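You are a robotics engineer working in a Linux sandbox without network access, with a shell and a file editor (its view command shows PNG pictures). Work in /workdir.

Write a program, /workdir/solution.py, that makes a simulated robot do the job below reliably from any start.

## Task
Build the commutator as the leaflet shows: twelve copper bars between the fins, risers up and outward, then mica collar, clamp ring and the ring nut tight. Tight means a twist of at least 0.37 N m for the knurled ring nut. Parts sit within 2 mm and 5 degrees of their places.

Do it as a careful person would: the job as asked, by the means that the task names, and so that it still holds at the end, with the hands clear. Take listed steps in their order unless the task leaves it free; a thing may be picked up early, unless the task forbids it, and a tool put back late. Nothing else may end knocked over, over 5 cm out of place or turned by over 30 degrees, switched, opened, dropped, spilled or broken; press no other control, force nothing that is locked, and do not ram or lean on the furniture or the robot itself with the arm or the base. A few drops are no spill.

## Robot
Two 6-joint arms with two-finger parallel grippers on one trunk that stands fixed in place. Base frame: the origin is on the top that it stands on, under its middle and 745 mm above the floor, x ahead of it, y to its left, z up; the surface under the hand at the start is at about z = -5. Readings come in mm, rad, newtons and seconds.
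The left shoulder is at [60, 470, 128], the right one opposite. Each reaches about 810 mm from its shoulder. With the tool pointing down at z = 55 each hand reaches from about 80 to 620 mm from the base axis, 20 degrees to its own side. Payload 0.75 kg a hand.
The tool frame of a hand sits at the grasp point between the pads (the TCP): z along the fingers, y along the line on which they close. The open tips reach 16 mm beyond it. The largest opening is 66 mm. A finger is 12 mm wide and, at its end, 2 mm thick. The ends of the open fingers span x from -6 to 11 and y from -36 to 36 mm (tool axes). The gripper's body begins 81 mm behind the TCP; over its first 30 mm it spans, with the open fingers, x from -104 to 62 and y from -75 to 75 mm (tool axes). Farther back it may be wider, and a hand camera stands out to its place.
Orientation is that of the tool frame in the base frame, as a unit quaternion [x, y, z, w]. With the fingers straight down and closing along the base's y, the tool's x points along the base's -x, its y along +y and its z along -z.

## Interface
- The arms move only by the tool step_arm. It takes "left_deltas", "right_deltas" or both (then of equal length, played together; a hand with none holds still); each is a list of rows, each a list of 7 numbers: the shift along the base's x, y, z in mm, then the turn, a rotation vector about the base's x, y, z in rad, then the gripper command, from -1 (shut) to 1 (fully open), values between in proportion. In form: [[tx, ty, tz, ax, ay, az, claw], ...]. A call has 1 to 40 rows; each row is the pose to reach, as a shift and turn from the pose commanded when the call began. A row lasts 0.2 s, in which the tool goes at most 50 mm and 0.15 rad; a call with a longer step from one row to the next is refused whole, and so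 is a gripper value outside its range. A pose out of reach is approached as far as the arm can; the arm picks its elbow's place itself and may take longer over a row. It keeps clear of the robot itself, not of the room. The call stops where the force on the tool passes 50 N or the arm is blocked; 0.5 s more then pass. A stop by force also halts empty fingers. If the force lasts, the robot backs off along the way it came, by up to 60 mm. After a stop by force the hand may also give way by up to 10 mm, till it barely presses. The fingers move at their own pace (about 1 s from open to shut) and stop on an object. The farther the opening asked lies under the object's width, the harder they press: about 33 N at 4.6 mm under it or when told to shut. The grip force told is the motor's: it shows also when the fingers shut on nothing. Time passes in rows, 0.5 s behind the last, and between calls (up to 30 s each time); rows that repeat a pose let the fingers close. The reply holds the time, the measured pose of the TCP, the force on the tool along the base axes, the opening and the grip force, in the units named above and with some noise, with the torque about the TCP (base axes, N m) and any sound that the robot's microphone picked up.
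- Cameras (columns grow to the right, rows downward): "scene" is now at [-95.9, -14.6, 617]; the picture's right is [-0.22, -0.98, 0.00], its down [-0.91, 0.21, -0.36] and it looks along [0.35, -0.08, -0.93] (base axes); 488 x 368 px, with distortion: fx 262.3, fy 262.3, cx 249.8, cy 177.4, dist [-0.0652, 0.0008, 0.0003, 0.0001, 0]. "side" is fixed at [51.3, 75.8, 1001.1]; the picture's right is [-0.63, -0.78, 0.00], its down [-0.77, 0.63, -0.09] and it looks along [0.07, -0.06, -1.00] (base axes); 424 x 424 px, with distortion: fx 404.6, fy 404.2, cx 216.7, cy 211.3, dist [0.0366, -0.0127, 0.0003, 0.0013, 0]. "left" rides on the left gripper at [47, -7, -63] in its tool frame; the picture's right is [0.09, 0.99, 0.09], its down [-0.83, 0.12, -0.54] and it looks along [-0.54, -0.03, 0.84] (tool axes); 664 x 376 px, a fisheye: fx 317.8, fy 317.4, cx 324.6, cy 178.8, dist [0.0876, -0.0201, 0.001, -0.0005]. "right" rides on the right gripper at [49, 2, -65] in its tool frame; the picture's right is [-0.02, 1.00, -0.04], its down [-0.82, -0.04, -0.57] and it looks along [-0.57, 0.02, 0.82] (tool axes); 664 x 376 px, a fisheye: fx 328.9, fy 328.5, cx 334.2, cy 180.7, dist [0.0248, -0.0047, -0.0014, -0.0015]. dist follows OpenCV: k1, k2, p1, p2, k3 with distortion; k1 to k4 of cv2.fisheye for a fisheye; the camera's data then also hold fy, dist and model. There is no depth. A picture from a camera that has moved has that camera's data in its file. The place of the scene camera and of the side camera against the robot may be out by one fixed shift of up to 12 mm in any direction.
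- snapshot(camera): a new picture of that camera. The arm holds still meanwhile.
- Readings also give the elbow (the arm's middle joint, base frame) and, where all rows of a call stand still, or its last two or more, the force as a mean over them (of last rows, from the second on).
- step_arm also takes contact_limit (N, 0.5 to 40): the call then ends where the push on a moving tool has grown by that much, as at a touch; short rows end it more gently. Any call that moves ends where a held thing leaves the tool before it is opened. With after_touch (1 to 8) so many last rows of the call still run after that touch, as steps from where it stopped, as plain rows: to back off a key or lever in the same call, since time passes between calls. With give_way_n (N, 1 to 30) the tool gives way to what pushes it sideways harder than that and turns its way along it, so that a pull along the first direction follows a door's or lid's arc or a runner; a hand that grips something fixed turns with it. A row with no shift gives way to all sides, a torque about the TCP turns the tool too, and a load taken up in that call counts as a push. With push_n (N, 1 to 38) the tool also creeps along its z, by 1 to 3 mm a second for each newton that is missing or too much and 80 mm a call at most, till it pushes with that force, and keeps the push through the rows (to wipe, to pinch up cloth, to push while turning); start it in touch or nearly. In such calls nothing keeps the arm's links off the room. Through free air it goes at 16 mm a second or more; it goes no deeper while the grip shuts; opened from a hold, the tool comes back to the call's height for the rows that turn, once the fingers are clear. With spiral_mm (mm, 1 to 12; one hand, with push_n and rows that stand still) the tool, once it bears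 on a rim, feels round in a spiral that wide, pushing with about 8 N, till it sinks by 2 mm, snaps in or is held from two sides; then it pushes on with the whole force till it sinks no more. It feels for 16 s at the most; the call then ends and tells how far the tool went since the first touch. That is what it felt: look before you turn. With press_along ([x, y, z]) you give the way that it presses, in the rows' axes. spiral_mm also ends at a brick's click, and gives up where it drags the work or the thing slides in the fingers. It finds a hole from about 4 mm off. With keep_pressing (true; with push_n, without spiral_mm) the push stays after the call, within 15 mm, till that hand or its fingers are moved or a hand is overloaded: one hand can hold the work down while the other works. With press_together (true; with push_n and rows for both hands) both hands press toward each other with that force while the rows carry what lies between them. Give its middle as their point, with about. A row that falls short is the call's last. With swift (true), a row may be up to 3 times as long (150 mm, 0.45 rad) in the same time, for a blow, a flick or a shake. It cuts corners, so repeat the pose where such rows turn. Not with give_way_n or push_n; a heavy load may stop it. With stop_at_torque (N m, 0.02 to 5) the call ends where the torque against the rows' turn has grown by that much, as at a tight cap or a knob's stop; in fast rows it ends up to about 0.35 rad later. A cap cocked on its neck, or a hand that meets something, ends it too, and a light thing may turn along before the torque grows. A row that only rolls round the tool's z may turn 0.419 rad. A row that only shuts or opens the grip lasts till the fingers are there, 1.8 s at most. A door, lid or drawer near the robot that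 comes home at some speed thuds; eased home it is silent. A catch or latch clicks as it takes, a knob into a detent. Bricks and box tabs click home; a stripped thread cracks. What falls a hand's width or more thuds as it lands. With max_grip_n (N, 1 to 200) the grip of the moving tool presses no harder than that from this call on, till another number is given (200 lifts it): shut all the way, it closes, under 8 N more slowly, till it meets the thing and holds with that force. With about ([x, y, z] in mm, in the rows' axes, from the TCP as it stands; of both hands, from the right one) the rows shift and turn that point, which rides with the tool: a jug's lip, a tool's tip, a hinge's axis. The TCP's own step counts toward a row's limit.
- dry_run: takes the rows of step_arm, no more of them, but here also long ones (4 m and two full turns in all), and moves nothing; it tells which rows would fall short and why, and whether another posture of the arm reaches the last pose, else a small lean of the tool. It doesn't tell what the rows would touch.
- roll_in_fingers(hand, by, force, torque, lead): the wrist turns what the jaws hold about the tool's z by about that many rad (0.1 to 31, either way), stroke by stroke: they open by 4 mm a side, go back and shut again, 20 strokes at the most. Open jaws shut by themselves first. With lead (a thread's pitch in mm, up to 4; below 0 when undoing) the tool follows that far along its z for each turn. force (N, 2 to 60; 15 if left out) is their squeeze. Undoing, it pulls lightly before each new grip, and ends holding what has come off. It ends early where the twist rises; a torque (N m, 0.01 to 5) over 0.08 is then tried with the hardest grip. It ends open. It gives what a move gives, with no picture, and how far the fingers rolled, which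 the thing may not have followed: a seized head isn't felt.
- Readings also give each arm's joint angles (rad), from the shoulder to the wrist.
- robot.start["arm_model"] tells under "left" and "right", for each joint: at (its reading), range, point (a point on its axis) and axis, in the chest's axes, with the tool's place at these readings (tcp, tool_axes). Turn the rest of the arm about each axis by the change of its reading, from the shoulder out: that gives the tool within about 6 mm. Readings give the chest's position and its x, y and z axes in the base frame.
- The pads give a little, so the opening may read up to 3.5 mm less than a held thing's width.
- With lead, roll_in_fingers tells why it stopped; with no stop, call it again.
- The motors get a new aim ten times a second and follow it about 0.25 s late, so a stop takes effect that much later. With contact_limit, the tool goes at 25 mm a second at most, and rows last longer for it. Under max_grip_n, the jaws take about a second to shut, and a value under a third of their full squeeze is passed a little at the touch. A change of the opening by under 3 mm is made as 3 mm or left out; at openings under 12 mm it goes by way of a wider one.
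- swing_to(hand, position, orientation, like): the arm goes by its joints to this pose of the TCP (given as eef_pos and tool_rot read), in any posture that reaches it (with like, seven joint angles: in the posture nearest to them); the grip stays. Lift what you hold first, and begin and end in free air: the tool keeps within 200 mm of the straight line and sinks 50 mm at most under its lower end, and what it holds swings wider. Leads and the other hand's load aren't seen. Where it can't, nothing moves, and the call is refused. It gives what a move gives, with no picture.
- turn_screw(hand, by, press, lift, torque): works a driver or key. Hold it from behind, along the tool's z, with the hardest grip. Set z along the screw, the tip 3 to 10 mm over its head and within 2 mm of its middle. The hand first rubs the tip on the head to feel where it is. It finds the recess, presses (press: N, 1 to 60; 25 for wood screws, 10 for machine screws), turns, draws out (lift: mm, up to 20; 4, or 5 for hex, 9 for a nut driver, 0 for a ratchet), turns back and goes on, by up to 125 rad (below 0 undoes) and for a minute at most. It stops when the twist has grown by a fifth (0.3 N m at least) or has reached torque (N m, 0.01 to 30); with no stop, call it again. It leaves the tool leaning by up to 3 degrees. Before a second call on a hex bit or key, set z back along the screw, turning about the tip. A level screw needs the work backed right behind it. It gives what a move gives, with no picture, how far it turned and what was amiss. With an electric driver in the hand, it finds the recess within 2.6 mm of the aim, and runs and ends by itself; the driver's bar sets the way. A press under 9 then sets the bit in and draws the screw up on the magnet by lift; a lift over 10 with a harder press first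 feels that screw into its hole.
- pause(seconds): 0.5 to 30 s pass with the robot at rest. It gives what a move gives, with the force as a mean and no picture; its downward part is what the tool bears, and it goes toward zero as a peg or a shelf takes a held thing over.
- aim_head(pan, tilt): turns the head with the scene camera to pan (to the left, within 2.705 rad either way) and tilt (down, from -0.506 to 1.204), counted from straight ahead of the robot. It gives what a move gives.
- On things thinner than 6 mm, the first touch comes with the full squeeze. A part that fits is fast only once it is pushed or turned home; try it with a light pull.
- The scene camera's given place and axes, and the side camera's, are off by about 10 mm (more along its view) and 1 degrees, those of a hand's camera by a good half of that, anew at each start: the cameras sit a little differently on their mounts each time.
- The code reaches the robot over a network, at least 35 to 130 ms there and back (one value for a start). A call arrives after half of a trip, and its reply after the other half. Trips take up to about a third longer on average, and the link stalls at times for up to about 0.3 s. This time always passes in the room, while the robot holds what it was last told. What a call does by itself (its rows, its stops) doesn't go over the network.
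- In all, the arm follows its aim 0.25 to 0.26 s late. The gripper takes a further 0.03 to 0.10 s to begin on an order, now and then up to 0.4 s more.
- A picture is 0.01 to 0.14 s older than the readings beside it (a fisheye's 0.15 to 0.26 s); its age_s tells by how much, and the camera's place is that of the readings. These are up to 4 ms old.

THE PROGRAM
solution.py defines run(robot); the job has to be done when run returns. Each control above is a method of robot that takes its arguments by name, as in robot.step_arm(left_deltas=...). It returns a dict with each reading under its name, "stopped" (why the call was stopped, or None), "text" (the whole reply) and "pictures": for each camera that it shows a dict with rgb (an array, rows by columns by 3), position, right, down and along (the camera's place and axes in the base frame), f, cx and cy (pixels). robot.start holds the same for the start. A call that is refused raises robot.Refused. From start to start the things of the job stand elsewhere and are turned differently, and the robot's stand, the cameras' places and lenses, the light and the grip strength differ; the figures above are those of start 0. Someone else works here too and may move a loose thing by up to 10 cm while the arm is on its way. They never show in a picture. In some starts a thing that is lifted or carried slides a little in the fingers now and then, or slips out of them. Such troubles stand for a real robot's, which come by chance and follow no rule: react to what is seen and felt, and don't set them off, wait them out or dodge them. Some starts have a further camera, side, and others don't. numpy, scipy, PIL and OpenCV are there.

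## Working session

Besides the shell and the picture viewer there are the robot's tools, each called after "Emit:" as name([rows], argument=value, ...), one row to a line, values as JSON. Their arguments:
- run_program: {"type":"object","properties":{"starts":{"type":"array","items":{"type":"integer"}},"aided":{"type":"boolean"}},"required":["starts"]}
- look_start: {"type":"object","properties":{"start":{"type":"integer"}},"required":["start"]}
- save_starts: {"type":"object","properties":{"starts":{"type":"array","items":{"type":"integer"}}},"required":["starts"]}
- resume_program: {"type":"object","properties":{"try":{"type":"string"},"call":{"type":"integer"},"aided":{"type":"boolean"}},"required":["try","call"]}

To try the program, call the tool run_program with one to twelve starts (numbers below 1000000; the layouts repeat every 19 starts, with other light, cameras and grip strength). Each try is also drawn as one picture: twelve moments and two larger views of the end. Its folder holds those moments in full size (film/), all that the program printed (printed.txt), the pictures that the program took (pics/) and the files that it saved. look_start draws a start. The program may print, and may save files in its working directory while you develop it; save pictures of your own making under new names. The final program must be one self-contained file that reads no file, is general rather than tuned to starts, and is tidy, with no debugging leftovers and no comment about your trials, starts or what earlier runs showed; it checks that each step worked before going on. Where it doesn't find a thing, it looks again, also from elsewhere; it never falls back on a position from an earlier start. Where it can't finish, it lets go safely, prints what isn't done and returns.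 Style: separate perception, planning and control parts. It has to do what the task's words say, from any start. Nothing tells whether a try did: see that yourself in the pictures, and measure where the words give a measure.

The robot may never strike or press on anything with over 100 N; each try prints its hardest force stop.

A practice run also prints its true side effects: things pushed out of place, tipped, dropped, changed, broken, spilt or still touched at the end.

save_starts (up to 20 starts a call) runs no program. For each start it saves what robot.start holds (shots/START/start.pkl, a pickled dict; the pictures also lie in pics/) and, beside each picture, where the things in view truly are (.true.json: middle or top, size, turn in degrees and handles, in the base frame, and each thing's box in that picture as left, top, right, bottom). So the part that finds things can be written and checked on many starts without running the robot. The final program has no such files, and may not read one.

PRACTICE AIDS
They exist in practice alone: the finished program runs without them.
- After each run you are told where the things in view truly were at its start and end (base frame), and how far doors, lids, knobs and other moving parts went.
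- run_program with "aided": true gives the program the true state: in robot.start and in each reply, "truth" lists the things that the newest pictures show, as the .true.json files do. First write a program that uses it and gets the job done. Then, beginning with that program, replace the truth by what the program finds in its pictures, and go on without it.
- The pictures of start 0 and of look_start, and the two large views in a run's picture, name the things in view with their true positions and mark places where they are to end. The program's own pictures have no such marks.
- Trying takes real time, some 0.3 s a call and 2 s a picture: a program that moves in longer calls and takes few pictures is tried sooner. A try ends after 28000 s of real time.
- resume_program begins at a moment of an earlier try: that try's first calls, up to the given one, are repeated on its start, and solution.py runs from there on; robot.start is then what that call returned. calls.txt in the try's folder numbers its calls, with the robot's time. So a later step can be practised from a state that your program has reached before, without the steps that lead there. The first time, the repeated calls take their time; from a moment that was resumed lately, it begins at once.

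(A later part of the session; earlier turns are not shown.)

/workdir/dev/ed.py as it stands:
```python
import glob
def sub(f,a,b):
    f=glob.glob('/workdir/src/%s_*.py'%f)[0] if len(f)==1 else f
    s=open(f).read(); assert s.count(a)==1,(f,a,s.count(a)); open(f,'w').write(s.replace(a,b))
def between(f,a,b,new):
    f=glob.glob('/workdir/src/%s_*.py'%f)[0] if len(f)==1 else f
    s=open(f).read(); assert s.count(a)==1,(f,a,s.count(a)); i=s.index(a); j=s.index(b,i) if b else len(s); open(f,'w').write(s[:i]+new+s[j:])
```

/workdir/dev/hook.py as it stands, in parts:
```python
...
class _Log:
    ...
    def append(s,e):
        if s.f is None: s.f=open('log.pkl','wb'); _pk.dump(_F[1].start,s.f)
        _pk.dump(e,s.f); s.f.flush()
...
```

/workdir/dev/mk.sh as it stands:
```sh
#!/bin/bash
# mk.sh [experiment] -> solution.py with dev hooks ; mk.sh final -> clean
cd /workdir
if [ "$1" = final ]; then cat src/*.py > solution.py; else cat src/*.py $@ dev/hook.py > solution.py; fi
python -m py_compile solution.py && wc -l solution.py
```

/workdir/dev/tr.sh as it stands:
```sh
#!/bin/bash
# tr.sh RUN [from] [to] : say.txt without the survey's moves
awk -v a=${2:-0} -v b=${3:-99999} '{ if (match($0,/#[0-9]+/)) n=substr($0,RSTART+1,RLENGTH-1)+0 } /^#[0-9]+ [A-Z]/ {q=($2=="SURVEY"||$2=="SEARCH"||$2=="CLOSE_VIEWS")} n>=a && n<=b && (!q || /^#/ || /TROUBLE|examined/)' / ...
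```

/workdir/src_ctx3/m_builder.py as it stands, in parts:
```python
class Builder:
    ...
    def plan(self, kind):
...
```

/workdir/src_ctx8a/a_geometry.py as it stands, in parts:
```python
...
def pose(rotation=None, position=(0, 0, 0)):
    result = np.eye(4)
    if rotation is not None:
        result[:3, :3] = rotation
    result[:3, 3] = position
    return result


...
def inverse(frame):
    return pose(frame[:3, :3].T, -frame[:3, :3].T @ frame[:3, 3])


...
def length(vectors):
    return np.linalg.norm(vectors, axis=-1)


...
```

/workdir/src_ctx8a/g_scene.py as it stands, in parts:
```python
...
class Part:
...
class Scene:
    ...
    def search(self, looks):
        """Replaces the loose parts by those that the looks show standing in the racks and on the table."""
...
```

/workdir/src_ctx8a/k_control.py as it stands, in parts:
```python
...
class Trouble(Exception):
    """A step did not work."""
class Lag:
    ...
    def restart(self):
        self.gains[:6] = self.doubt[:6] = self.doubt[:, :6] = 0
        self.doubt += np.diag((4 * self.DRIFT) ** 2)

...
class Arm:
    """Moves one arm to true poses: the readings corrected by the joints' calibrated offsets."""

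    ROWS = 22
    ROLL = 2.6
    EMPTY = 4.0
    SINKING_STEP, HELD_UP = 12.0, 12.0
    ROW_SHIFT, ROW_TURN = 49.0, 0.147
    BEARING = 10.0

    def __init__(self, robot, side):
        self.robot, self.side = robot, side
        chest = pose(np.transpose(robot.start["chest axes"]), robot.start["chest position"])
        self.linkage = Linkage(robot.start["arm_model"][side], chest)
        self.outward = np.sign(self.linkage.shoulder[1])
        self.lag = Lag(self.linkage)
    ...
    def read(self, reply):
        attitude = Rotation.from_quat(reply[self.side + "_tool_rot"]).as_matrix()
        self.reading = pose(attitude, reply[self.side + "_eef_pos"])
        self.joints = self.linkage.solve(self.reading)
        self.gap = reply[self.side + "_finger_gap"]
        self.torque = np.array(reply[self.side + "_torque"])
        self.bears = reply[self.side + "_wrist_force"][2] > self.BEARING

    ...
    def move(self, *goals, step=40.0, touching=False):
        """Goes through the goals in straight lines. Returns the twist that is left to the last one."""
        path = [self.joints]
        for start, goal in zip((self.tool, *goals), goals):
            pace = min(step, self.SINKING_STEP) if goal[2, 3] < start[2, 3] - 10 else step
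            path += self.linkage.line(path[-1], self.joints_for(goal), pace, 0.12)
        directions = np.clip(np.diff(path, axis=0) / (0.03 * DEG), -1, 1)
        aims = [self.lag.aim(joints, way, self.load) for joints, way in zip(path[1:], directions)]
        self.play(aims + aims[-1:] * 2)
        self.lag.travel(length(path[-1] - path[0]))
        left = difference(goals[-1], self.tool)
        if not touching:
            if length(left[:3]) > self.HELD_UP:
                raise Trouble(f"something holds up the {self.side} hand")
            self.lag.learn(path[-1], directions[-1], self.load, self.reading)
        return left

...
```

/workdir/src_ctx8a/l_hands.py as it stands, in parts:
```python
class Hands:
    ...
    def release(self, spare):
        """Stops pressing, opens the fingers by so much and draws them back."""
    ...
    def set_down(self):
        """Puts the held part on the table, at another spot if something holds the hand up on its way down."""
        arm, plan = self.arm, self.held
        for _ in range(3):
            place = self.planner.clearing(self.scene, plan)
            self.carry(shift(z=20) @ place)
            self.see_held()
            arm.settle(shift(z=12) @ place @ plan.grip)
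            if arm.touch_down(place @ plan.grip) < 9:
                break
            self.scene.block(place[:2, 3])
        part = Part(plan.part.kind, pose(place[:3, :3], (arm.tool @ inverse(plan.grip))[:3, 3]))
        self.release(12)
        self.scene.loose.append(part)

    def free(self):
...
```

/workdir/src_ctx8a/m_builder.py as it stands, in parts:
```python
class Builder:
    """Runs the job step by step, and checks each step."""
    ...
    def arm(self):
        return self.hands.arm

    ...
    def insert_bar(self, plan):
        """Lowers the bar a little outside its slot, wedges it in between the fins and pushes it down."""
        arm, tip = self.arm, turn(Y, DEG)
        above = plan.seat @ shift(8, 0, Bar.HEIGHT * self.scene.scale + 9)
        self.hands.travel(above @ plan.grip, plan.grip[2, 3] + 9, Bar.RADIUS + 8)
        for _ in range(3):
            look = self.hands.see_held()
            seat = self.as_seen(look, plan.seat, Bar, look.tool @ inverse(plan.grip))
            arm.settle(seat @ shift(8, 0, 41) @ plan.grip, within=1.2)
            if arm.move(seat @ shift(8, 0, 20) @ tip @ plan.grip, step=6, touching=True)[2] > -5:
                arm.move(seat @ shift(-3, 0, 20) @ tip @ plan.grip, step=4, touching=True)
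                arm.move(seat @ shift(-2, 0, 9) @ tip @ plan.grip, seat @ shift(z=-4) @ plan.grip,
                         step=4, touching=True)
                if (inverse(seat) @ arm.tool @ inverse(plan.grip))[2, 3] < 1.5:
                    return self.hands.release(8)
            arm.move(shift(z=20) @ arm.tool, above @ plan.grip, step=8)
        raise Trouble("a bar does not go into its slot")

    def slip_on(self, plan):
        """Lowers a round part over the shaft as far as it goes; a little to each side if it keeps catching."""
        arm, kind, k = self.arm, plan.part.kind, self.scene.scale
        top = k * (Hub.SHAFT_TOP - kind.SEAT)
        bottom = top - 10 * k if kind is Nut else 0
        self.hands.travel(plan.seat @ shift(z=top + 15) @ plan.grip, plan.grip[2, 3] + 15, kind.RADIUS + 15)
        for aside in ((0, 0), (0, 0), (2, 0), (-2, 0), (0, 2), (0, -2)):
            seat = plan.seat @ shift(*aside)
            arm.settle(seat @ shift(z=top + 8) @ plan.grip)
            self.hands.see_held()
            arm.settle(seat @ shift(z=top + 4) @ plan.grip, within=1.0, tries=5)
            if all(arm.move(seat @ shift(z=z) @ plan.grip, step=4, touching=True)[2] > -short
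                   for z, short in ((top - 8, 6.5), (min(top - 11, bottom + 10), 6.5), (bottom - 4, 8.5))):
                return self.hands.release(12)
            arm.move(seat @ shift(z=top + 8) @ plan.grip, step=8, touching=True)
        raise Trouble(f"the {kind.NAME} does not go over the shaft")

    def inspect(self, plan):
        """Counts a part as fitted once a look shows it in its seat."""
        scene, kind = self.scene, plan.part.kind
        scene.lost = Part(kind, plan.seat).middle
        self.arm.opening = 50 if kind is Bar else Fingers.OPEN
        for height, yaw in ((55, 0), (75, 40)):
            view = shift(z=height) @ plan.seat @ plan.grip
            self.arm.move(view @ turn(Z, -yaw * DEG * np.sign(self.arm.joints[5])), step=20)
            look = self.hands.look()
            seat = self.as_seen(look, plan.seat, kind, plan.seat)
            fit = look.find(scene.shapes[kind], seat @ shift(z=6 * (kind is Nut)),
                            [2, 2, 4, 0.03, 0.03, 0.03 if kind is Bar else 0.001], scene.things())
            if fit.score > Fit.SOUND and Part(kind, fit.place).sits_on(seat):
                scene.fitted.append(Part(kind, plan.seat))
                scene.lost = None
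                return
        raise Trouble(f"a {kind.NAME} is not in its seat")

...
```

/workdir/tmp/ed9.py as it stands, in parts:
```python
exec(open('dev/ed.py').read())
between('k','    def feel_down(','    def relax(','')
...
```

```bash
cd /workdir && for r in 038 039 040; do echo == $r; cat runs/${r}_start570010/printed.txt | cut -c1-260 | head -50; tail -30 runs/${r}_start570010/solution.py; done; cat dev/hook.py
```

```text
== 038
None [334.3, -9.2, 78.7] [-0.5, 0.8, 2.3] 26.3 [1.121, 0.665, 0.0, 1.087, -0.201, 1.274, 1.103] ["left joints allow a turn about the tool's z of: [4.014, -1.92]"]
def run(robot):
    s=robot.start
    print(s['stopped'],s['left_eef_pos'],s['left_wrist_force'],s['left_finger_gap'],s['left_joint angles'],[l for l in s['text'].split('\n') if not l.startswith(('left_','right_','chest','head','time'))])
== 039
None [327.2, -7.5, 87.2] [-0.4, 0.7, -4.5] 26.3 [1.131, 0.654, 0.0, 1.075, -0.199, 1.316, 1.101] ["left joints allow a turn about the tool's z of: [4.014, -1.92]"]
def run(robot):
    s=robot.start
    print(s['stopped'],s['left_eef_pos'],s['left_wrist_force'],s['left_finger_gap'],s['left_joint angles'],[l for l in s['text'].split('\n') if not l.startswith(('left_','right_','chest','head','time'))])
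== 040
None [321.6, -6.3, 93.7] [-0.5, 0.9, -4.5] 34.3 [1.141, 0.654, 0.0, 1.052, -0.202, 1.361, 1.101] ["left joints allow a turn about the tool's z of: [4.014, -1.92]"]
def run(robot):
    s=robot.start
    print(s['stopped'],s['left_eef_pos'],s['left_wrist_force'],s['left_finger_gap'],s['left_joint angles'],[l for l in s['text'].split('\n') if not l.startswith(('left_','right_','chest','head','time'))])

# ---- development hooks (not part of the final program)
import pickle as _pk, time as _time, traceback as _tb
np.set_printoptions(suppress=True, linewidth=200, precision=2)
class _Log:
    f=None
    def append(s,e):
        if s.f is None: s.f=open('log.pkl','wb'); _pk.dump(_F[1].start,s.f)
        _pk.dump(e,s.f); s.f.flush()
def _load(run):
    import glob; f=open(sorted(glob.glob('/workdir/runs/%s*/log.pkl'%run))[0],'rb'); st=_pk.load(f); L=[]
    if isinstance(st,tuple): return st
    try:
        while 1: L.append(_pk.load(f))
    except EOFError: return st,L
LOG=_Log(); _F=[None]
def say(*a):
    if _F[0] is None: _F[0]=open('say.txt','w')
    print(*a,file=_F[0],flush=True)
def tw(d): return np.r_[d[:3],np.degrees(d[3:])].round(1)
def fr(T): return np.r_[T[:3,3],np.degrees(T[:2,2]),np.degrees(heading(T))].round(1)
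class Spy:
    def __init__(s,robot):
        s._r=robot; s.n=0; s.pics=0; s.old=[]
        if 'REPLAY' in globals():
            s.start,log=_load(REPLAY[0])
            s.old=[e for e in log if e[2] is not None and e[3]<=REPLAY[1]]
        else: s.start=robot.start
        _F.append(s)
    def __getattr__(s,k):
        f=getattr(s._r,k)
        if not callable(f) or k=='Refused': return f
        def g(**kw):
            if s.n<len(s.old):
                k0,kw0,r,_=s.old[s.n]; assert k0==k,('replay differs',s.n+1,k0,k)
                for key in kw:
                    if key.endswith('deltas') and (key not in kw0 or np.abs(np.subtract(kw[key][-1],kw0[key][-1])).max()>.05): say('   REPLAY MISMATCH',s.n+1)
            else: r=f(**kw)
            s.n+=1; s.last=r; LOG.append((k,kw,r,s.n))
            if k=='snapshot': s.pics+=1
            STD=("left_mean","right_mean",'time_s','left_eef','left_tool','left_wrist','left_torque','left_finger','left_grip','left_joint ','left_elbow','right_eef','right_tool','right_wrist','right_torque','right_finger','right_grip','right_joint ','right_elbow','chest','head','left joints allow','right joints allow')
            ex=[l for l in r.get('text','').split('\n') if not l.startswith(STD)]
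            if ex and k!='snapshot': say('   #%d'%s.n,k,ex)
            return r
        return g
_move=Arm.move
def move(self,*g,**k):
    d=_move(self,*g,**k); say('   #%d'%self.robot.n,self.side[0],'move',g[-1][:3,3].round(1),'left',tw(d),'F',self.robot.last[self.side+'_wrist_force'],'gap',self.gap,'Tz',self.robot.last[self.side+'_torque'][2],'T' if k.get('touching') else '')
    LOG.append(('move',dict(side=self.side,goal=g[-1],cmd=self.command,q=self.joints,touch=k.get('touching')),None,self.robot.n)); return d
Arm.move=move
_run=run
def run(robot):
    t=_time.process_time()
    try: _run(Spy(robot))
    except BaseException: say(_tb.format_exc()); print(_tb.format_exc()[-600:])
    finally:
        import resource; print('cpu',round(_time.process_time()-t),'MB',resource.getrusage(resource.RUSAGE_SELF).ru_maxrss//1000)
_learn=Lag.learn
def learn(self,*a):
    LOG.append(('learn',dict(side=self.linkage.shoulder[1]>0,a=a),None,_F[1].n)); _learn(self,*a)
Lag.learn=learn
_QUIET=[0]
def _wrap(cls,name,quiet=False,after=None):
    f=getattr(cls,name)
    def g(self,*a,**k):
        if not _QUIET[0]: say('#%d'%_F[1].n,name.upper(),*[getattr(x,'NAME','') for x in a])
        _QUIET[0]+=quiet
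        try: r=f(self,*a,**k)
        finally: _QUIET[0]-=quiet
        if after: after(self,r,*a)
        return r
    setattr(cls,name,g)
_find=Look.find
def find(self,shape,exp,doubt,things=(),*m,**k):
    f=_find(self,shape,exp,doubt,things,*m,**k)
    if not _QUIET[0]:
        d=difference(inverse(exp)@f.place,np.eye(4))
        say('   #%d'%self.n,'find',len(shape.points),'score %.2f sight %d'%(f.score,f.sight),fr(f.place),'vs exp',tw(d))
        LOG.append(('fit',dict(name=len(shape.points),px=self.edges(shape,f.frame,self.blockers(things))[2],frame=f.frame,score=f.score,sight=f.sight,d=d,who=_tb.extract_stack()[-2].name,args=(exp,doubt,[(len(s.points),T) for s,T in things]),cal=(self.arm.side,self.joints,self.arm.offsets,self.arm.mount,self.arm.gap)),None,self.n))
    return f
Look.find=find
_li=Look.__init__
def li(self,p,arm):
    _li(self,p,arm); self.n=_F[1].n; LOG.append(('view',dict(side=arm.side,joints=arm.joints,gap=arm.gap,tag=_tb.extract_stack()[-3].name),None,self.n))
Look.__init__=li
def _cal(c,r,*a):
    if c.hub is not None: say('   cal',r,fr(c.hub),round(c.scale,4),[np.degrees(a.offsets).round(1) for a in c.arms])
    LOG.append(('cal',dict(hub=c.hub,scale=c.scale,arms={a.side:(a.offsets,a.mount) for a in c.arms}),None,_F[1].n))
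_wrap(Calibration,'see_fingers',after=lambda c,r,*a: say('   score',r))
_wrap(Calibration,'spot_hub',True,_cal); _wrap(Calibration,'see_hub',after=lambda *a: _QUIET[0] or _cal(*a))
_wrap(Scene,'search',True,lambda s,r,*a: [say('   ',p.kind.NAME,fr(p.place),round(p.score,2)) for p in s.loose])
_wrap(Planner,'choose',after=lambda s,p,*a: say('   plan',p.arm.side,round(p.cost,2),fr(p.part.place),'lean',round(np.degrees(lean(p.part.place))),'tilt',round(np.degrees(slant(p.grip))),'slant',round(np.degrees(slant(p.pick))),'width',round(p.width,1),round(p.opening),'roll',p.arm.joints_for(p.pick)[5].round(2),*(['RESCUE'] if p.seat is None else ['->',fr(p.seat),p.arm.joints_for(p.seat@p.grip)[5].round(2),'slack',p.arm.linkage.slack(p.seat@p.grip).round()])))
for _c,_ns in((Builder,('insert_bar','slip_on','inspect','over_nut','tighten','leave')),(Hands,('take','release','hand_over','set_down','free','see_held')),(Scout,('survey','seek'))):
    for _n in _ns: _wrap(_c,_n)
_wrap(Planner,'close_views',after=lambda s,r,a,p,sc: say('   examined',p.round(),len(r)))
_wrap(Scene,'suspects',True,lambda s,r,*a: say('   ',[p.round().tolist() for p in r[:5]]))
_wrap(Scene,'identify',True)
_wrap(Builder,'wring',after=lambda s,r,*a: (say('   twist',r,np.round(s.drags,2)),r and print('twist',round(r,2))))
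_tumble=tumble
def tumble(*a):
    f=_tumble(*a); say('   tumble %.2f'%f.score,fr(f.frame),'lean',round(np.degrees(lean(f.frame))))
    for l in a[0]: LOG.append(('fit',dict(name='t',px=l.edges(a[1],inverse(l.camera)@f.frame)[2],score=f.score,sight=f.sight,d=np.zeros(6),who='tumble'),None,l.n))
    return f
_locate=locate
def locate(*a,**k):
    f=_locate(*a,**k); say('   fingers %.2f'%f.score); return f
def _ti(self,m):
    Exception.__init__(self,m)
    if 'torque' not in str(m) and 'twist' not in str(m): say('TROUBLE',m); print('trouble #%d'%_F[1].n,str(m)[:90])
Trouble.__init__=_ti
_roll=Arm.roll
def roll(self,a,*r,**k):
    try: _roll(self,a,*r,**k)
    finally: say('   #%d roll %.1f'%(_F[1].n,np.degrees(a)),'q5 %.1f'%np.degrees(self.joints[5]),'tq',self.torque[2],'gap',self.gap,'F',_F[1].last[self.side+'_wrist_force'],'pad',apply(self.tool,Fingers.PAD).round(1))
Arm.roll=roll
_grip=Arm.grip
def grip(self,*a,**k):
    _grip(self,*a,**k); say('   #%d grip'%_F[1].n,np.round(a),'gap',self.gap,'pad',apply(self.tool,Fingers.PAD).round(1))
Arm.grip=grip
```

```bash
cd /workdir && cat > tmp/s8.py <<'EOF'
import glob,re,numpy as np
rows=[]
for f in sorted(glob.glob('runs/0[23]*/say.txt')):
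    for l in open(f):
        m=re.search(r'move \[(.*?)\] left \[(.*?)\] F \[(.*?)\] gap (\S+) Tz \S+ ?(T?)',l)
        if m:
            left=np.array(m[2].split(),float);F=np.array(m[3].split(','),float)
            rows.append([np.linalg.norm(left[:3]),np.linalg.norm(F),m[5]=='T',*left[:3],*F])
r=np.array(rows);print(len(r))
fr=r[r[:,2]==0];print('free |F| pct',np.percentile(fr[:,1],[50,90,99,99.9,100]).round(1))
t=r[r[:,2]==1]
for a,b in((3,5),(5,7),(7,9),(9,12),(12,50)):
    s=t[(t[:,0]>=a)&(t[:,0]<b)]
    if len(s):print(a,b,len(s),np.percentile(s[:,1],[0,10,50,90,100]).round(1))
np.set_printoptions(suppress=True,precision=1)
print(t[t[:,0]>10][:40])
EOF
python tmp/s8.py; grep -l "holds up" runs/*/say.txt
```

```text
17062
free |F| pct [ 5.3 12.1 16.8 19.3 45.9]
3 5 847 [ 0.6  5.1  8.8 12.7 19.2]
5 7 190 [ 1.8  5.   9.6 13.3 34.7]
7 9 12 [ 6.4 10.4 12.7 32.8 37.6]
9 12 32 [ 5.8  7.6 10.7 14.5 15.1]
12 50 3 [11.1 12.8 19.2 32.2 35.4]
[[ 23.7  35.4   1.   -3.9   3.5 -23.1  -9.2  16.8  29.8]
 [ 10.3  10.3   1.   -0.1   7.5  -7.   -1.3  -2.4   9.9]
 [ 23.6  19.2   1.   -2.7  -3.  -23.3  -0.2  -4.1  18.8]
 [ 10.3   8.5   1.   -2.6  -3.2  -9.4   2.1   3.2   7.6]
 [ 10.3  15.1   1.   -2.7  -3.2  -9.4  -5.2 -13.7   3.5]
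 [ 10.2  10.5   1.   -2.1  -2.7  -9.6  -2.9  -9.9   1.9]
 [ 10.3   8.5   1.   -2.7  -3.2  -9.4   2.1   3.2   7.6]
 [ 10.   11.8   1.   -1.5  -2.8  -9.5   3.3   6.8   9. ]
 [ 11.   12.3   1.   -0.4   1.  -10.9   1.    0.9  12.2]
 [ 13.2  11.1   1.   -1.2   3.3 -12.7  -0.3  -0.9  11.1]]
```

```bash
cd /workdir && cp runs/040_start570010/solution.py solution.py && cat solution.py
```

```text
def run(robot):
    s=robot.start
    print(s['stopped'],s['left_eef_pos'],s['left_wrist_force'],s['left_finger_gap'],s['left_joint angles'],[l for l in s['text'].split('\n') if not l.startswith(('left_','right_','chest','head','time'))])
```

Emit:
resume_program(try="036_start570010", call=88)

```text
start 570010: the program ran to its end; ended at 262 s after 0 calls; force stops 0; side effects: wc bar0 is still touched; picture: runs/041_start570010/film.png
truly, at the start (base frame, mm): copper bar middle [171.0, 156.0, 29.0], turned -18.0 degrees; copper bar middle [157.0, 113.0, 29.0], turned -18.0 degrees; copper bar middle [143.0, 70.0, 29.0], turned -7.0 degrees; copper bar middle [237.0, 134.0, 29.0], turned -18.0 degrees; copper bar middle [223.0, 91.0, 29.0], turned -18.0 degrees; copper bar middle [209.0, 48.0, 29.0], turned -22.0 degrees; copper bar middle [193.0, -248.0, 29.0], turned 23.0 degrees; copper bar middle [211.0, -290.0, 29.0], turned 23.0 degrees; copper bar middle [229.0, -331.0, 29.0], turned 23.0 degrees; copper bar middle [257.0, -221.0, 29.0], turned 23.0 degrees; copper bar middle [275.0, -262.0, 29.0], turned 23.0 degrees; copper bar middle [293.0, -303.0, 29.0], turned 14.0 degrees; mica collar middle [428.0, 177.0, 8.0], turned -109.0 degrees; steel clamp ring middle [424.0, -208.0, 10.0], turned -88.0 degrees; knurled ring nut middle [348.0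, -349.0, 4.0], turned -144.0 degrees; pocket block middle [238.0, -278.0, 7.0], turned -67.0 degrees
truly, at the end (base frame, mm): copper bar middle [329.0, -10.0, 85.0], turned 83.0 degrees; copper bar middle [157.0, 113.0, 29.0], turned -18.0 degrees; copper bar middle [143.0, 70.0, 29.0], turned -7.0 degrees; copper bar middle [237.0, 134.0, 29.0], turned -18.0 degrees; copper bar middle [223.0, 91.0, 29.0], turned -18.0 degrees; copper bar middle [209.0, 48.0, 29.0], turned -22.0 degrees; copper bar middle [193.0, -248.0, 29.0], turned 23.0 degrees; copper bar middle [211.0, -290.0, 29.0], turned 23.0 degrees; copper bar middle [229.0, -331.0, 29.0], turned 23.0 degrees; copper bar middle [257.0, -221.0, 29.0], turned 23.0 degrees; copper bar middle [275.0, -262.0, 29.0], turned 23.0 degrees; copper bar middle [293.0, -303.0, 29.0], turned 14.0 degrees; mica collar middle [428.0, 177.0, 8.0], turned -109.0 degrees; steel clamp ring middle [424.0, -208.0, 10.0], turned -88.0 degrees; knurled ring nut middle [348.0, -349.0, 4.0], turned -144.0 degrees; pocket block middle [185.0, 104.0, 7.0], turned -108.0 degrees
None [333.0, 0.5, 117.0] [-5.6, 11.5, -2.6] 18.3 [1.112, 0.62, 0.0, 1.038, -0.19, 1.384, 1.075] ["left joints allow a turn about the tool's z of: [4.014, -1.92]"]
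```

Emit:
resume_program(try="036_start570010", call=90)

```text
start 570010: the program ran to its end; ended at 265 s after 0 calls; force stops 0; side effects: wc bar0 is still touched; picture: runs/042_start570010/film.png
truly, at the start (base frame, mm): copper bar middle [171.0, 156.0, 29.0], turned -18.0 degrees; copper bar middle [157.0, 113.0, 29.0], turned -18.0 degrees; copper bar middle [143.0, 70.0, 29.0], turned -7.0 degrees; copper bar middle [237.0, 134.0, 29.0], turned -18.0 degrees; copper bar middle [223.0, 91.0, 29.0], turned -18.0 degrees; copper bar middle [209.0, 48.0, 29.0], turned -22.0 degrees; copper bar middle [193.0, -248.0, 29.0], turned 23.0 degrees; copper bar middle [211.0, -290.0, 29.0], turned 23.0 degrees; copper bar middle [229.0, -331.0, 29.0], turned 23.0 degrees; copper bar middle [257.0, -221.0, 29.0], turned 23.0 degrees; copper bar middle [275.0, -262.0, 29.0], turned 23.0 degrees; copper bar middle [293.0, -303.0, 29.0], turned 14.0 degrees; mica collar middle [428.0, 177.0, 8.0], turned -109.0 degrees; steel clamp ring middle [424.0, -208.0, 10.0], turned -88.0 degrees; knurled ring nut middle [348.0, -349.0, 4.0], turned -144.0 degrees; pocket block middle [238.0, -278.0, 7.0], turned -67.0 degrees
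truly, at the end (base frame, mm): copper bar middle [330.0, -13.0, 88.0], turned 83.0 degrees; copper bar middle [157.0, 113.0, 29.0], turned -18.0 degrees; copper bar middle [143.0, 70.0, 29.0], turned -7.0 degrees; copper bar middle [237.0, 134.0, 29.0], turned -18.0 degrees; copper bar middle [223.0, 91.0, 29.0], turned -18.0 degrees; copper bar middle [209.0, 48.0, 29.0], turned -22.0 degrees; copper bar middle [193.0, -248.0, 29.0], turned 23.0 degrees; copper bar middle [211.0, -290.0, 29.0], turned 23.0 degrees; copper bar middle [229.0, -331.0, 29.0], turned 23.0 degrees; copper bar middle [257.0, -221.0, 29.0], turned 23.0 degrees; copper bar middle [275.0, -262.0, 29.0], turned 23.0 degrees; copper bar middle [293.0, -303.0, 29.0], turned 14.0 degrees; mica collar middle [428.0, 177.0, 8.0], turned -109.0 degrees; steel clamp ring middle [424.0, -208.0, 10.0], turned -88.0 degrees; knurled ring nut middle [348.0, -349.0, 4.0], turned -144.0 degrees; pocket block middle [185.0, 104.0, 7.0], turned -108.0 degrees
None [334.7, -2.0, 119.8] [1.9, -3.7, 0.3] 18.3 [1.11, 0.62, 0.0, 1.03, -0.187, 1.377, 1.07] ["left joints allow a turn about the tool's z of: [4.014, -1.92]"]
```

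```bash
cd /workdir && dev/tr.sh 037_start570010 76 125 | grep -v find | head -70
```

```text
 #77 l move [179.7 161.7 93.] left [2.8 -3.1 -0.9 0.4 0.1 0.7] F [-0.3, -2.3, 3.2] gap 36.0 
 #79 l move [178.8 158.2 76.] left [0.2 1.6 0.6 -0.4 0.1 0.3] F [1.4, -0.4, 3.4] gap 36.0 
 #80 l move [178.8 158.2 76.] left [0.9 0. 1.3 -0. -0.2 -0.1] F [1.9, -6.5, -0.7] gap 36.0 
 #81 l move [178.8 158.2 76.] left [-0.8 0.6 0.1 -0. 0.2 -0.2] F [-0.4, 1.2, -5.2] gap 36.0 
 #83 l move [177.4 153.9 60.5] left [0.3 -1.1 1.8 0. 0.1 0.1] F [1.3, -0.3, 2.9] gap 36.0 T
 #84 l move [177.4 153.9 60.5] left [0.4 -1.2 2.1 -0.2 -0.1 -0.2] F [-0.4, 3.2, -3.6] gap 36.0 
 #85 l move [177.4 153.9 60.5] left [0. -0.2 1. 0.1 0.2 0.1] F [0.3, -0.7, -4.0] gap 36.0 
 #86 grip [0] gap 18.3 pad [177.3 153.8 48.6]
 #87 l move [177.3 153.9 82.] left [0.4 0.4 0.2 0.1 -0.1 -0.] F [0.3, 0.2, -7.1] gap 18.3 
#87 INSERT_BAR 
 #89 l move [330.9 -10.9 136.5] left [-0.6 0.3 -2.5 0.3 0. -0.2] F [-6.5, 14.0, -4.7] gap 18.3 
#89 SEE_HELD
 #91 l move [330.7 -10.6 118.3] left [-1.1 -0.6 0.6 -0.1 -0. -0.1] F [-0.2, 1.6, 0.6] gap 18.3 
 #92 l move [330.7 -10.6 118.3] left [-0.8 -0.4 1.8 -0.1 -0. -0.1] F [7.0, -11.4, -0.3] gap 18.3 
 #93 l move [330.7 -10.6 118.3] left [1.1 1.3 -2.1 0. -0.3 0.2] F [-2.6, 4.9, -5.1] gap 18.3 
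 #94 l move [330.8 -9.7 97.2] left [0.7 1.2 2.3 -0.2 0.1 0.1] F [5.1, -11.9, 0.2] gap 18.3 T
 #95 l move [329.4 -20.6 97.2] left [-0.7 -1.9 0.4 -0.6 -0.1 -0.4] F [-7.6, 16.4, -1.8] gap 18.3 T
 #96 l move [329.6 -18.7 73.3] left [-0.1 0.4 -3.9 0.3 0.2 -0.4] F [-1.7, 3.3, 5.2] gap 18.3 T
#96 RELEASE 
 #98 grip [26.] gap 26.3 pad [330.1 -19.5 65.9]
 #99 l move [323.7 -18.7 98.4] left [0.5 0.4 5.8 -0.6 -0.2 -0.1] F [-0.5, 1.2, -4.7] gap 26.3 
#99 INSPECT 
 #100 l move [329.4 -18.9 132.4] left [0. 0.7 1.4 -0. -0. 0.3] F [-5.8, 11.4, -3.0] gap 50.3 
#101 CHOOSE copper bar 
 plan left 6.29 [160.1 111.2 0.8 0. 0. -19.2] lean 0 tilt 15 slant 15 width 19.1 35 roll 0.46 -> [288.1 -38.8 18.9 0. 0. 142.5] -1.94 slack 58.0
#101 TAKE 
 #103 l move [157.9 96.3 91.7] left [-0.3 -1.8 -1.7 0.1 -0.1 0.1] F [0.8, -1.8, 3.8] gap 36.3 
 #105 l move [159.9 102.3 73.7] left [0.2 0.2 -0.7 -0.2 -0.1 -0.4] F [-1.1, -3.4, 2.7] gap 36.3 
 #107 l move [160.8 105.9 57.3] left [0.3 -0.1 -0.1 0. 0.1 -0.3] F [0.4, -0.9, 3.0] gap 36.3 T
 #108 grip [0] gap 18.3 pad [161.9 111.5 47.3]
 #109 l move [160.1 106.1 79.2] left [-0.3 -0.7 0.5 -0.2 0.1 0.] F [0.4, 0.5, -6.0] gap 18.3 
#109 INSERT_BAR 
 #112 l move [283. -27.5 135.3] left [-0.9 1.5 -2.2 0.1 0.1 -0.2] F [-5.2, 6.2, -3.4] gap 18.3 
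#112 SEE_HELD
 #114 l move [283.3 -27.7 116.] left [0.9 -1.5 2.8 -0.4 -0.1 -0.1] F [1.3, -2.9, 1.5] gap 18.3 
 #115 l move [283.3 -27.7 116.] left [0.4 0.2 1.5 -0.2 -0.2 0.4] F [-5.4, 8.5, -1.7] gap 18.3 
 #116 l move [283.3 -27.7 116.] left [-0. 0. 2.1 -0.3 -0. 0.1] F [8.0, -12.4, -0.4] gap 18.3 
 #117 l move [282.5 -27.1 94.9] left [-0.2 -0.3 0. -0.4 -0.3 0.2] F [8.5, -13.0, -1.5] gap 18.3 T
 #118 l move [291.2 -33.8 94.9] left [2.1 -1.2 -1.1 -0.4 0.1 0.4] F [-9.1, 14.5, -3.3] gap 18.3 T
 #119 l move [289.6 -32.7 71.] left [0.1 -0.1 -3.6 0.1 0.2 -0.] F [1.4, 0.7, 4.6] gap 18.3 T
#119 RELEASE 
 #121 grip [26.] gap 26.3 pad [285.7 -36.5 64.7]
 #122 l move [292.4 -27.6 95.9] left [0.9 0.6 0.5 0. -0.1 -0.] F [0.2, 0.3, -4.9] gap 26.3 
#122 INSPECT 
 #123 l move [289.4 -32.7 130.] left [0.4 1. -3.2 -0. 0.1 -0.2] F [-6.6, 14.4, -3.5] gap 50.3 
#124 CHOOSE copper bar 
 plan left 6.37 [241.2 131.1 0.7 0. 0. -19.5] lean 0 tilt 15 slant 15 width 19.1 35 roll 1.09 -> [350.9 -30.5 18.9 0. 0. 52.5] -0.48 slack 57.0
#124 TAKE 
```

```bash
cd /workdir && python - <<'EOF'
exec(open('dev/ed.py').read())
sub('k','''    SINKING_STEP, HELD_UP = 12.0, 12.0
''','''    SINKING_STEP, HELD_UP, SAG = 12.0, 12.0, 10.0
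''')
sub('k','''            if length(left[:3]) > self.HELD_UP:
                raise Trouble''','''            if length(left[:3] - Z * np.clip(left[2], 0, self.SAG)) > self.HELD_UP:
                self.lag.restart()
                raise Trouble''')
sub('l','''        part = Part(plan.part.kind, pose(place[:3, :3], (arm.tool @ inverse(plan.grip))[:3, 3]))
        self.release(12)
        self.scene.loose.append(part)
''','''        self.scene.loose.append(Part(plan.part.kind, pose(place[:3, :3], (arm.tool @ inverse(plan.grip))[:3, 3])))
        self.release(12)
''')
sub('m','''                    return self.hands.release(8)
''','''                    return
''')
sub('m','''                return self.hands.release(12)
''','''                return
''')
sub('m','''        """Counts a part as fitted once a look shows it in its seat."""
        scene, kind = self.scene, plan.part.kind
        scene.lost = Part(kind, plan.seat).middle
''','''        """Lets go of a part, and counts it as fitted once a look shows it in its seat."""
        scene, kind = self.scene, plan.part.kind
        scene.lost = Part(kind, plan.seat).middle
        self.hands.release(8 if kind is Bar else 12)
''')
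EOF
diff -r src src_ctx8a; dev/mk.sh
```

```text
diff -r src/k_control.py src_ctx8a/k_control.py
65c65
<     SINKING_STEP, HELD_UP, SAG = 12.0, 12.0, 10.0
---
>     SINKING_STEP, HELD_UP = 12.0, 12.0
135,136c135
<             if length(left[:3] - Z * np.clip(left[2], 0, self.SAG)) > self.HELD_UP:
<                 self.lag.restart()
---
>             if length(left[:3]) > self.HELD_UP:
diff -r src/l_hands.py src_ctx8a/l_hands.py
126c126
<         self.scene.loose.append(Part(plan.part.kind, pose(place[:3, :3], (arm.tool @ inverse(plan.grip))[:3, 3])))
---
>         part = Part(plan.part.kind, pose(place[:3, :3], (arm.tool @ inverse(plan.grip))[:3, 3]))
127a128
>         self.scene.loose.append(part)
diff -r src/m_builder.py src_ctx8a/m_builder.py
44c44
<                     return
---
>                     return self.hands.release(8)
61c61
<                 return
---
>                 return self.hands.release(12)
66c66
<         """Lets go of a part, and counts it as fitted once a look shows it in its seat."""
---
>         """Counts a part as fitted once a look shows it in its seat."""
69d68
<         self.hands.release(8 if kind is Bar else 12)
2122 solution.py
```

Emit:
run_program(starts=[570010,570006,570007])

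```text
start 570010: the program ran to its end; ended at 1307 s after 583 calls; force stops 0; side effects: none; picture: runs/043_start570010/film.png
truly, at the start (base frame, mm): copper bar middle [171.0, 156.0, 29.0], turned -18.0 degrees; copper bar middle [157.0, 113.0, 29.0], turned -18.0 degrees; copper bar middle [143.0, 70.0, 29.0], turned -7.0 degrees; copper bar middle [237.0, 134.0, 29.0], turned -18.0 degrees; copper bar middle [223.0, 91.0, 29.0], turned -18.0 degrees; copper bar middle [209.0, 48.0, 29.0], turned -22.0 degrees; copper bar middle [193.0, -248.0, 29.0], turned 23.0 degrees; copper bar middle [211.0, -290.0, 29.0], turned 23.0 degrees; copper bar middle [229.0, -331.0, 29.0], turned 23.0 degrees; copper bar middle [257.0, -221.0, 29.0], turned 23.0 degrees; copper bar middle [275.0, -262.0, 29.0], turned 23.0 degrees; copper bar middle [293.0, -303.0, 29.0], turned 14.0 degrees; mica collar middle [428.0, 177.0, 8.0], turned -109.0 degrees; steel clamp ring middle [424.0, -208.0, 10.0], turned -88.0 degrees; knurled ring nut middle [348.0, -349.0, 4.0], turned -144.0 degrees; pocket block middle [238.0, -278.0, 7.0], turned -67.0 degrees
truly, at the end (base frame, mm): copper bar middle [329.0, -20.0, 47.0], turned 83.0 degrees; copper bar middle [290.0, -37.0, 47.0], turned 143.0 degrees; copper bar middle [281.0, -58.0, 47.0], turned 173.0 degrees; copper bar middle [350.0, -29.0, 47.0], turned 53.0 degrees; copper bar middle [307.0, -23.0, 47.0], turned 113.0 degrees; copper bar middle [364.0, -46.0, 47.0], turned 24.0 degrees; copper bar middle [284.0, -80.0, 47.0], turned -157.0 degrees; copper bar middle [298.0, -98.0, 47.0], turned -126.0 degrees; copper bar middle [358.0, -89.0, 47.0], turned -37.0 degrees; copper bar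 middle [319.0, -106.0, 47.0], turned -97.0 degrees; copper bar middle [341.0, -103.0, 47.0], turned -67.0 degrees; copper bar middle [367.0, -68.0, 47.0], turned -8.0 degrees; mica collar middle [324.0, -64.0, 68.0], turned -93.0 degrees; steel clamp ring middle [324.0, -64.0, 72.0], turned -119.0 degrees; knurled ring nut middle [324.0, -63.0, 90.0], turned 112.0 degrees; pocket block middle [237.0, -279.0, 7.0], turned -67.0 degrees
trouble #379 a clamp ring is not where it was seen
twist 0.66
Done: twelve bars, the collar and the clamp ring are fitted, and the ring nut is tight.
cpu 72 MB 238

start 570006: the program ran to its end; ended at 1083 s after 482 calls; force stops 0; side effects: none; picture: runs/043_start570006/film.png
truly, at the start (base frame, mm): copper bar middle [164.0, 176.0, 23.0], turned 2.0 degrees; copper bar middle [165.0, 129.0, 23.0], turned 11.0 degrees; copper bar middle [166.0, 86.0, 23.0], turned 2.0 degrees; copper bar middle [233.0, 177.0, 23.0], turned -8.0 degrees; copper bar middle [234.0, 133.0, 23.0], turned 2.0 degrees; copper bar middle [236.0, 88.0, 23.0], turned 2.0 degrees; copper bar middle [201.0, -204.0, 23.0], turned -22.0 degrees; copper bar middle [176.0, -241.0, 23.0], turned -34.0 degrees; copper bar middle [151.0, -278.0, 23.0], turned -34.0 degrees; copper bar middle [258.0, -243.0, 23.0], turned -34.0 degrees; copper bar middle [233.0, -280.0, 23.0], turned -34.0 degrees; copper bar middle [208.0, -317.0, 23.0], turned -34.0 degrees; mica collar middle [351.0, 177.0, 2.0], turned -103.0 degrees; steel clamp ring middle [378.0, -147.0, 4.0], turned -79.0 degrees; knurled ring nut middle [344.0, -287.0, -1.0], turned -64.0 degrees; pocket block middle [194.0, 132.0, 1.0], turned -88.0 degrees
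truly, at the end (base frame, mm): copper bar middle [251.0, -5.0, 41.0], turned 113.0 degrees; copper bar middle [234.0, -19.0, 41.0], turned 142.0 degrees; copper bar middle [225.0, -39.0, 41.0], turned 172.0 degrees; copper bar middle [294.0, -10.0, 41.0], turned 53.0 degrees; copper bar middle [308.0, -27.0, 41.0], turned 23.0 degrees; copper bar middle [273.0, -1.0, 41.0], turned 84.0 degrees; copper bar middle [262.0, -86.0, 41.0], turned -98.0 degrees; copper bar middle [242.0, -78.0, 41.0], turned -127.0 degrees; copper bar middle [228.0, -60.0, 41.0], turned -157.0 degrees; copper bar middle [310.0, -50.0, 41.0], turned -7.0 degrees; copper bar middle [302.0, -70.0, 41.0], turned -37.0 degrees; copper bar middle [284.0, -83.0, 41.0], turned -68.0 degrees; mica collar middle [268.0, -43.0, 62.0], turned 160.0 degrees; steel clamp ring middle [268.0, -44.0, 66.0], turned -109.0 degrees; knurled ring nut middle [268.0, -44.0, 84.0], turned -6.0 degrees; pocket block middle [200.0, -258.0, 1.0], turned -124.0 degrees
twist 0.56
Done: twelve bars, the collar and the clamp ring are fitted, and the ring nut is tight.
cpu 59 MB 239

start 570007: the program ran to its end; ended at 1459 s after 575 calls; force stops 0; side effects: none; picture: runs/043_start570007/film.png
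truly, at the start (base frame, mm): copper bar middle [208.0, 197.0, 24.0], turned -15.0 degrees; copper bar middle [196.0, 155.0, 24.0], turned -15.0 degrees; copper bar middle [185.0, 113.0, 24.0], turned -15.0 degrees; copper bar middle [273.0, 180.0, 24.0], turned -15.0 degrees; copper bar middle [262.0, 138.0, 24.0], turned -15.0 degrees; copper bar middle [251.0, 96.0, 24.0], turned -26.0 degrees; copper bar middle [169.0, -164.0, 24.0], turned -4.0 degrees; copper bar middle [161.0, -206.0, 24.0], turned -10.0 degrees; copper bar middle [154.0, -249.0, 24.0], turned -10.0 degrees; copper bar middle [236.0, -175.0, 24.0], turned -10.0 degrees; copper bar middle [228.0, -218.0, 24.0], turned -10.0 degrees; copper bar middle [221.0, -261.0, 24.0], turned -10.0 degrees; mica collar middle [313.0, -197.0, 3.0], turned -103.0 degrees; steel clamp ring middle [379.0, 50.0, 5.0], turned 57.0 degrees; knurled ring nut middle [294.0, -288.0, 0.0], turned -94.0 degrees; leaflet middle [529.0, -34.0, 128.0], turned -103.0 degrees
truly, at the end (base frame, mm): copper bar middle [216.0, 28.0, 41.0], turned 108.0 degrees; copper bar middle [199.0, 15.0, 41.0], turned 138.0 degrees; copper bar middle [189.0, -4.0, 41.0], turned 168.0 degrees; copper bar middle [270.0, 1.0, 41.0], turned 19.0 degrees; copper bar middle [258.0, 19.0, 41.0], turned 49.0 degrees; copper bar middle [238.0, 29.0, 41.0], turned 79.0 degrees; copper bar middle [191.0, -25.0, 41.0], turned -161.0 degrees; copper bar middle [221.0, -53.0, 41.0], turned -101.0 degrees; copper bar middle [202.0, -44.0, 41.0], turned -131.0 degrees; copper bar middle [262.0, -40.0, 41.0], turned -42.0 degrees; copper bar middle [271.0, -21.0, 41.0], turned -12.0 degrees; copper bar middle [244.0, -52.0, 41.0], turned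 -72.0 degrees; mica collar middle [231.0, -12.0, 61.0], turned -91.0 degrees; steel clamp ring middle [231.0, -12.0, 65.0], turned 68.0 degrees; knurled ring nut middle [230.0, -12.0, 83.0], turned -99.0 degrees; pocket block middle [190.0, -211.0, 2.0], turned -100.0 degrees
trouble #167 stopped in row 6 (left hand): the held thing left the tool; the commanded pose is now the 
twist 0.57
Done: twelve bars, the collar and the clamp ring are fitted, and the ring nut is tight.
cpu 163 MB 254
```

```bash
cd /workdir && cat > dev/e13.py <<'EOF'


_ins=Builder.inspect
def _inspect(self,plan):
    n=len(self.scene.fitted)
    if n in (0,7,12,13,14) and n not in _DONE:
        _DONE.append(n); rel=self.hands.release
        def fake(s):
            self.hands.release=rel; rel(s); raise Trouble('injected %d'%n)
        self.hands.release=fake
    return _ins(self,plan)
_DONE=[]
Builder.inspect=_inspect
EOF
dev/mk.sh dev/e13.py
```

```text
2135 solution.py
```

Emit:
run_program(starts=[45003,45008])

```text
start 45003: the program ran to its end; ended at 2353 s after 877 calls; force stops 0; side effects: none; picture: runs/044_start45003/film.png
truly, at the start (base frame, mm): copper bar middle [30.0, 199.0, 22.0], turned -1.0 degrees; copper bar middle [29.0, 156.0, 22.0], turned -1.0 degrees; copper bar middle [28.0, 113.0, 22.0], turned -10.0 degrees; copper bar middle [98.0, 198.0, 22.0], turned -1.0 degrees; copper bar middle [97.0, 154.0, 22.0], turned 2.0 degrees; copper bar middle [96.0, 110.0, 22.0], turned -1.0 degrees; copper bar middle [78.0, -188.0, 22.0], turned 3.0 degrees; copper bar middle [80.0, -232.0, 22.0], turned 3.0 degrees; copper bar middle [83.0, -275.0, 22.0], turned 3.0 degrees; copper bar middle [146.0, -184.0, 22.0], turned 3.0 degrees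; copper bar middle [148.0, -228.0, 22.0], turned 3.0 degrees; copper bar middle [150.0, -272.0, 22.0], turned -9.0 degrees; mica collar middle [292.0, -151.0, 2.0], turned -110.0 degrees; steel clamp ring middle [262.0, 132.0, 4.0], turned -54.0 degrees; knurled ring nut middle [292.0, -263.0, -2.0], turned -101.0 degrees; leaflet middle [514.0, 33.0, 125.0], turned -88.0 degrees
truly, at the end (base frame, mm): copper bar middle [205.0, 18.0, 40.0], turned 89.0 degrees; copper bar middle [185.0, 13.0, 40.0], turned 118.0 degrees; copper bar middle [169.0, -2.0, 40.0], turned 149.0 degrees; copper bar middle [241.0, -4.0, 40.0], turned 29.0 degrees; copper bar middle [226.0, 12.0, 40.0], turned 59.0 degrees; copper bar middle [247.0, -25.0, 40.0], turned -2.0 degrees; copper bar middle [167.0, -44.0, 40.0], turned -151.0 degrees; copper bar middle [183.0, -60.0, 40.0], turned -122.0 degrees; copper bar middle [162.0, -23.0, 40.0], turned 179.0 degrees; copper bar middle [204.0, -66.0, 40.0], turned -92.0 degrees; copper bar middle [225.0, -61.0, 40.0], turned -62.0 degrees; copper bar middle [241.0, -46.0, 40.0], turned -31.0 degrees; mica collar middle [204.0, -25.0, 60.0], turned -88.0 degrees; steel clamp ring middle [262.0, 132.0, 4.0], turned -54.0 degrees; knurled ring nut middle [292.0, -263.0, -2.0], turned -101.0 degrees; pocket block middle [109.0, -230.0, 1.0], turned -87.0 degrees
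trouble #95 injected 0
trouble #315 injected 7
trouble #387 stopped in row 7 (right hand): the held thing left the tool; the commanded pose is now the
trouble #560 injected 12
trouble #623 a mica collar is out of reach
trouble #684 a mica collar is out of reach
trouble #747 a mica collar is out of reach
trouble #808 a mica collar is out of reach
trouble #871 a mica collar is out of reach
Not done: 1 x mica collar not fitted, 1 x clamp ring not fitted, 1 x ring nut not fitted, ring nut not made tight in its seat (a mica collar is out of reach).
cpu 366 MB 250

start 45008: the program ran to its end; ended at 2895 s after 1054 calls; force stops 0; side effects: none; picture: runs/044_start45008/film.png
truly, at the start (base frame, mm): copper bar middle [209.0, 205.0, 23.0], turned -5.0 degrees; copper bar middle [199.0, 165.0, 23.0], turned -14.0 degrees; copper bar middle [189.0, 124.0, 23.0], turned -14.0 degrees; copper bar middle [272.0, 189.0, 23.0], turned -14.0 degrees; copper bar middle [262.0, 149.0, 23.0], turned -14.0 degrees; copper bar middle [252.0, 109.0, 23.0], turned -14.0 degrees; copper bar middle [165.0, -195.0, 23.0], turned 48.0 degrees; copper bar middle [196.0, -223.0, 23.0], turned 48.0 degrees; copper bar middle [227.0, -251.0, 23.0], turned 48.0 degrees; copper bar middle [209.0, -147.0, 23.0], turned 48.0 degrees; copper bar middle [240.0, -175.0, 23.0], turned 48.0 degrees; copper bar middle [270.0, -202.0, 23.0], turned 36.0 degrees; mica collar middle [387.0, 143.0, 4.0], turned -104.0 degrees; steel clamp ring middle [397.0, -149.0, 6.0], turned -112.0 degrees; knurled ring nut middle [421.0, -246.0, 1.0], turned -76.0 degrees; pocket block middle [226.0, 158.0, 3.0], turned -104.0 degrees
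truly, at the end (base frame, mm): copper bar middle [278.0, 13.0, 40.0], turned 98.0 degrees; copper bar middle [259.0, 5.0, 40.0], turned 127.0 degrees; copper bar middle [246.0, -11.0, 40.0], turned 157.0 degrees; copper bar middle [323.0, -21.0, 40.0], turned 8.0 degrees; copper bar middle [315.0, -2.0, 40.0], turned 38.0 degrees; copper bar middle [299.0, 11.0, 40.0], turned 68.0 degrees; copper bar middle [243.0, -32.0, 40.0], turned -172.0 degrees; copper bar middle [268.0, -64.0, 40.0], turned -112.0 degrees; copper bar middle [308.0, -58.0, 40.0], turned -52.0 degrees; copper bar middle [251.0, -51.0, 40.0], turned -142.0 degrees; copper bar middle [289.0, -66.0, 40.0], turned -82.0 degrees; copper bar middle [320.0, -42.0, 40.0], turned -22.0 degrees; mica collar middle [284.0, -26.0, 59.0], turned 40.0 degrees; steel clamp ring middle [283.0, -26.0, 63.0], turned -150.0 degrees; knurled ring nut middle [283.0, -26.0, 80.0], turned -170.0 degrees; pocket block middle [214.0, -202.0, 3.0], turned -42.0 degrees
trouble #94 injected 0
trouble #320 injected 7
trouble #485 injected 12
trouble #545 a mica collar is out of reach
trouble #606 a mica collar is out of reach
trouble #666 a mica collar is out of reach
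trouble #822 injected 13
trouble #902 injected 14
twist 0.66
Done: twelve bars, the collar and the clamp ring are fitted, and the ring nut is tight.
cpu 561 MB 255
```

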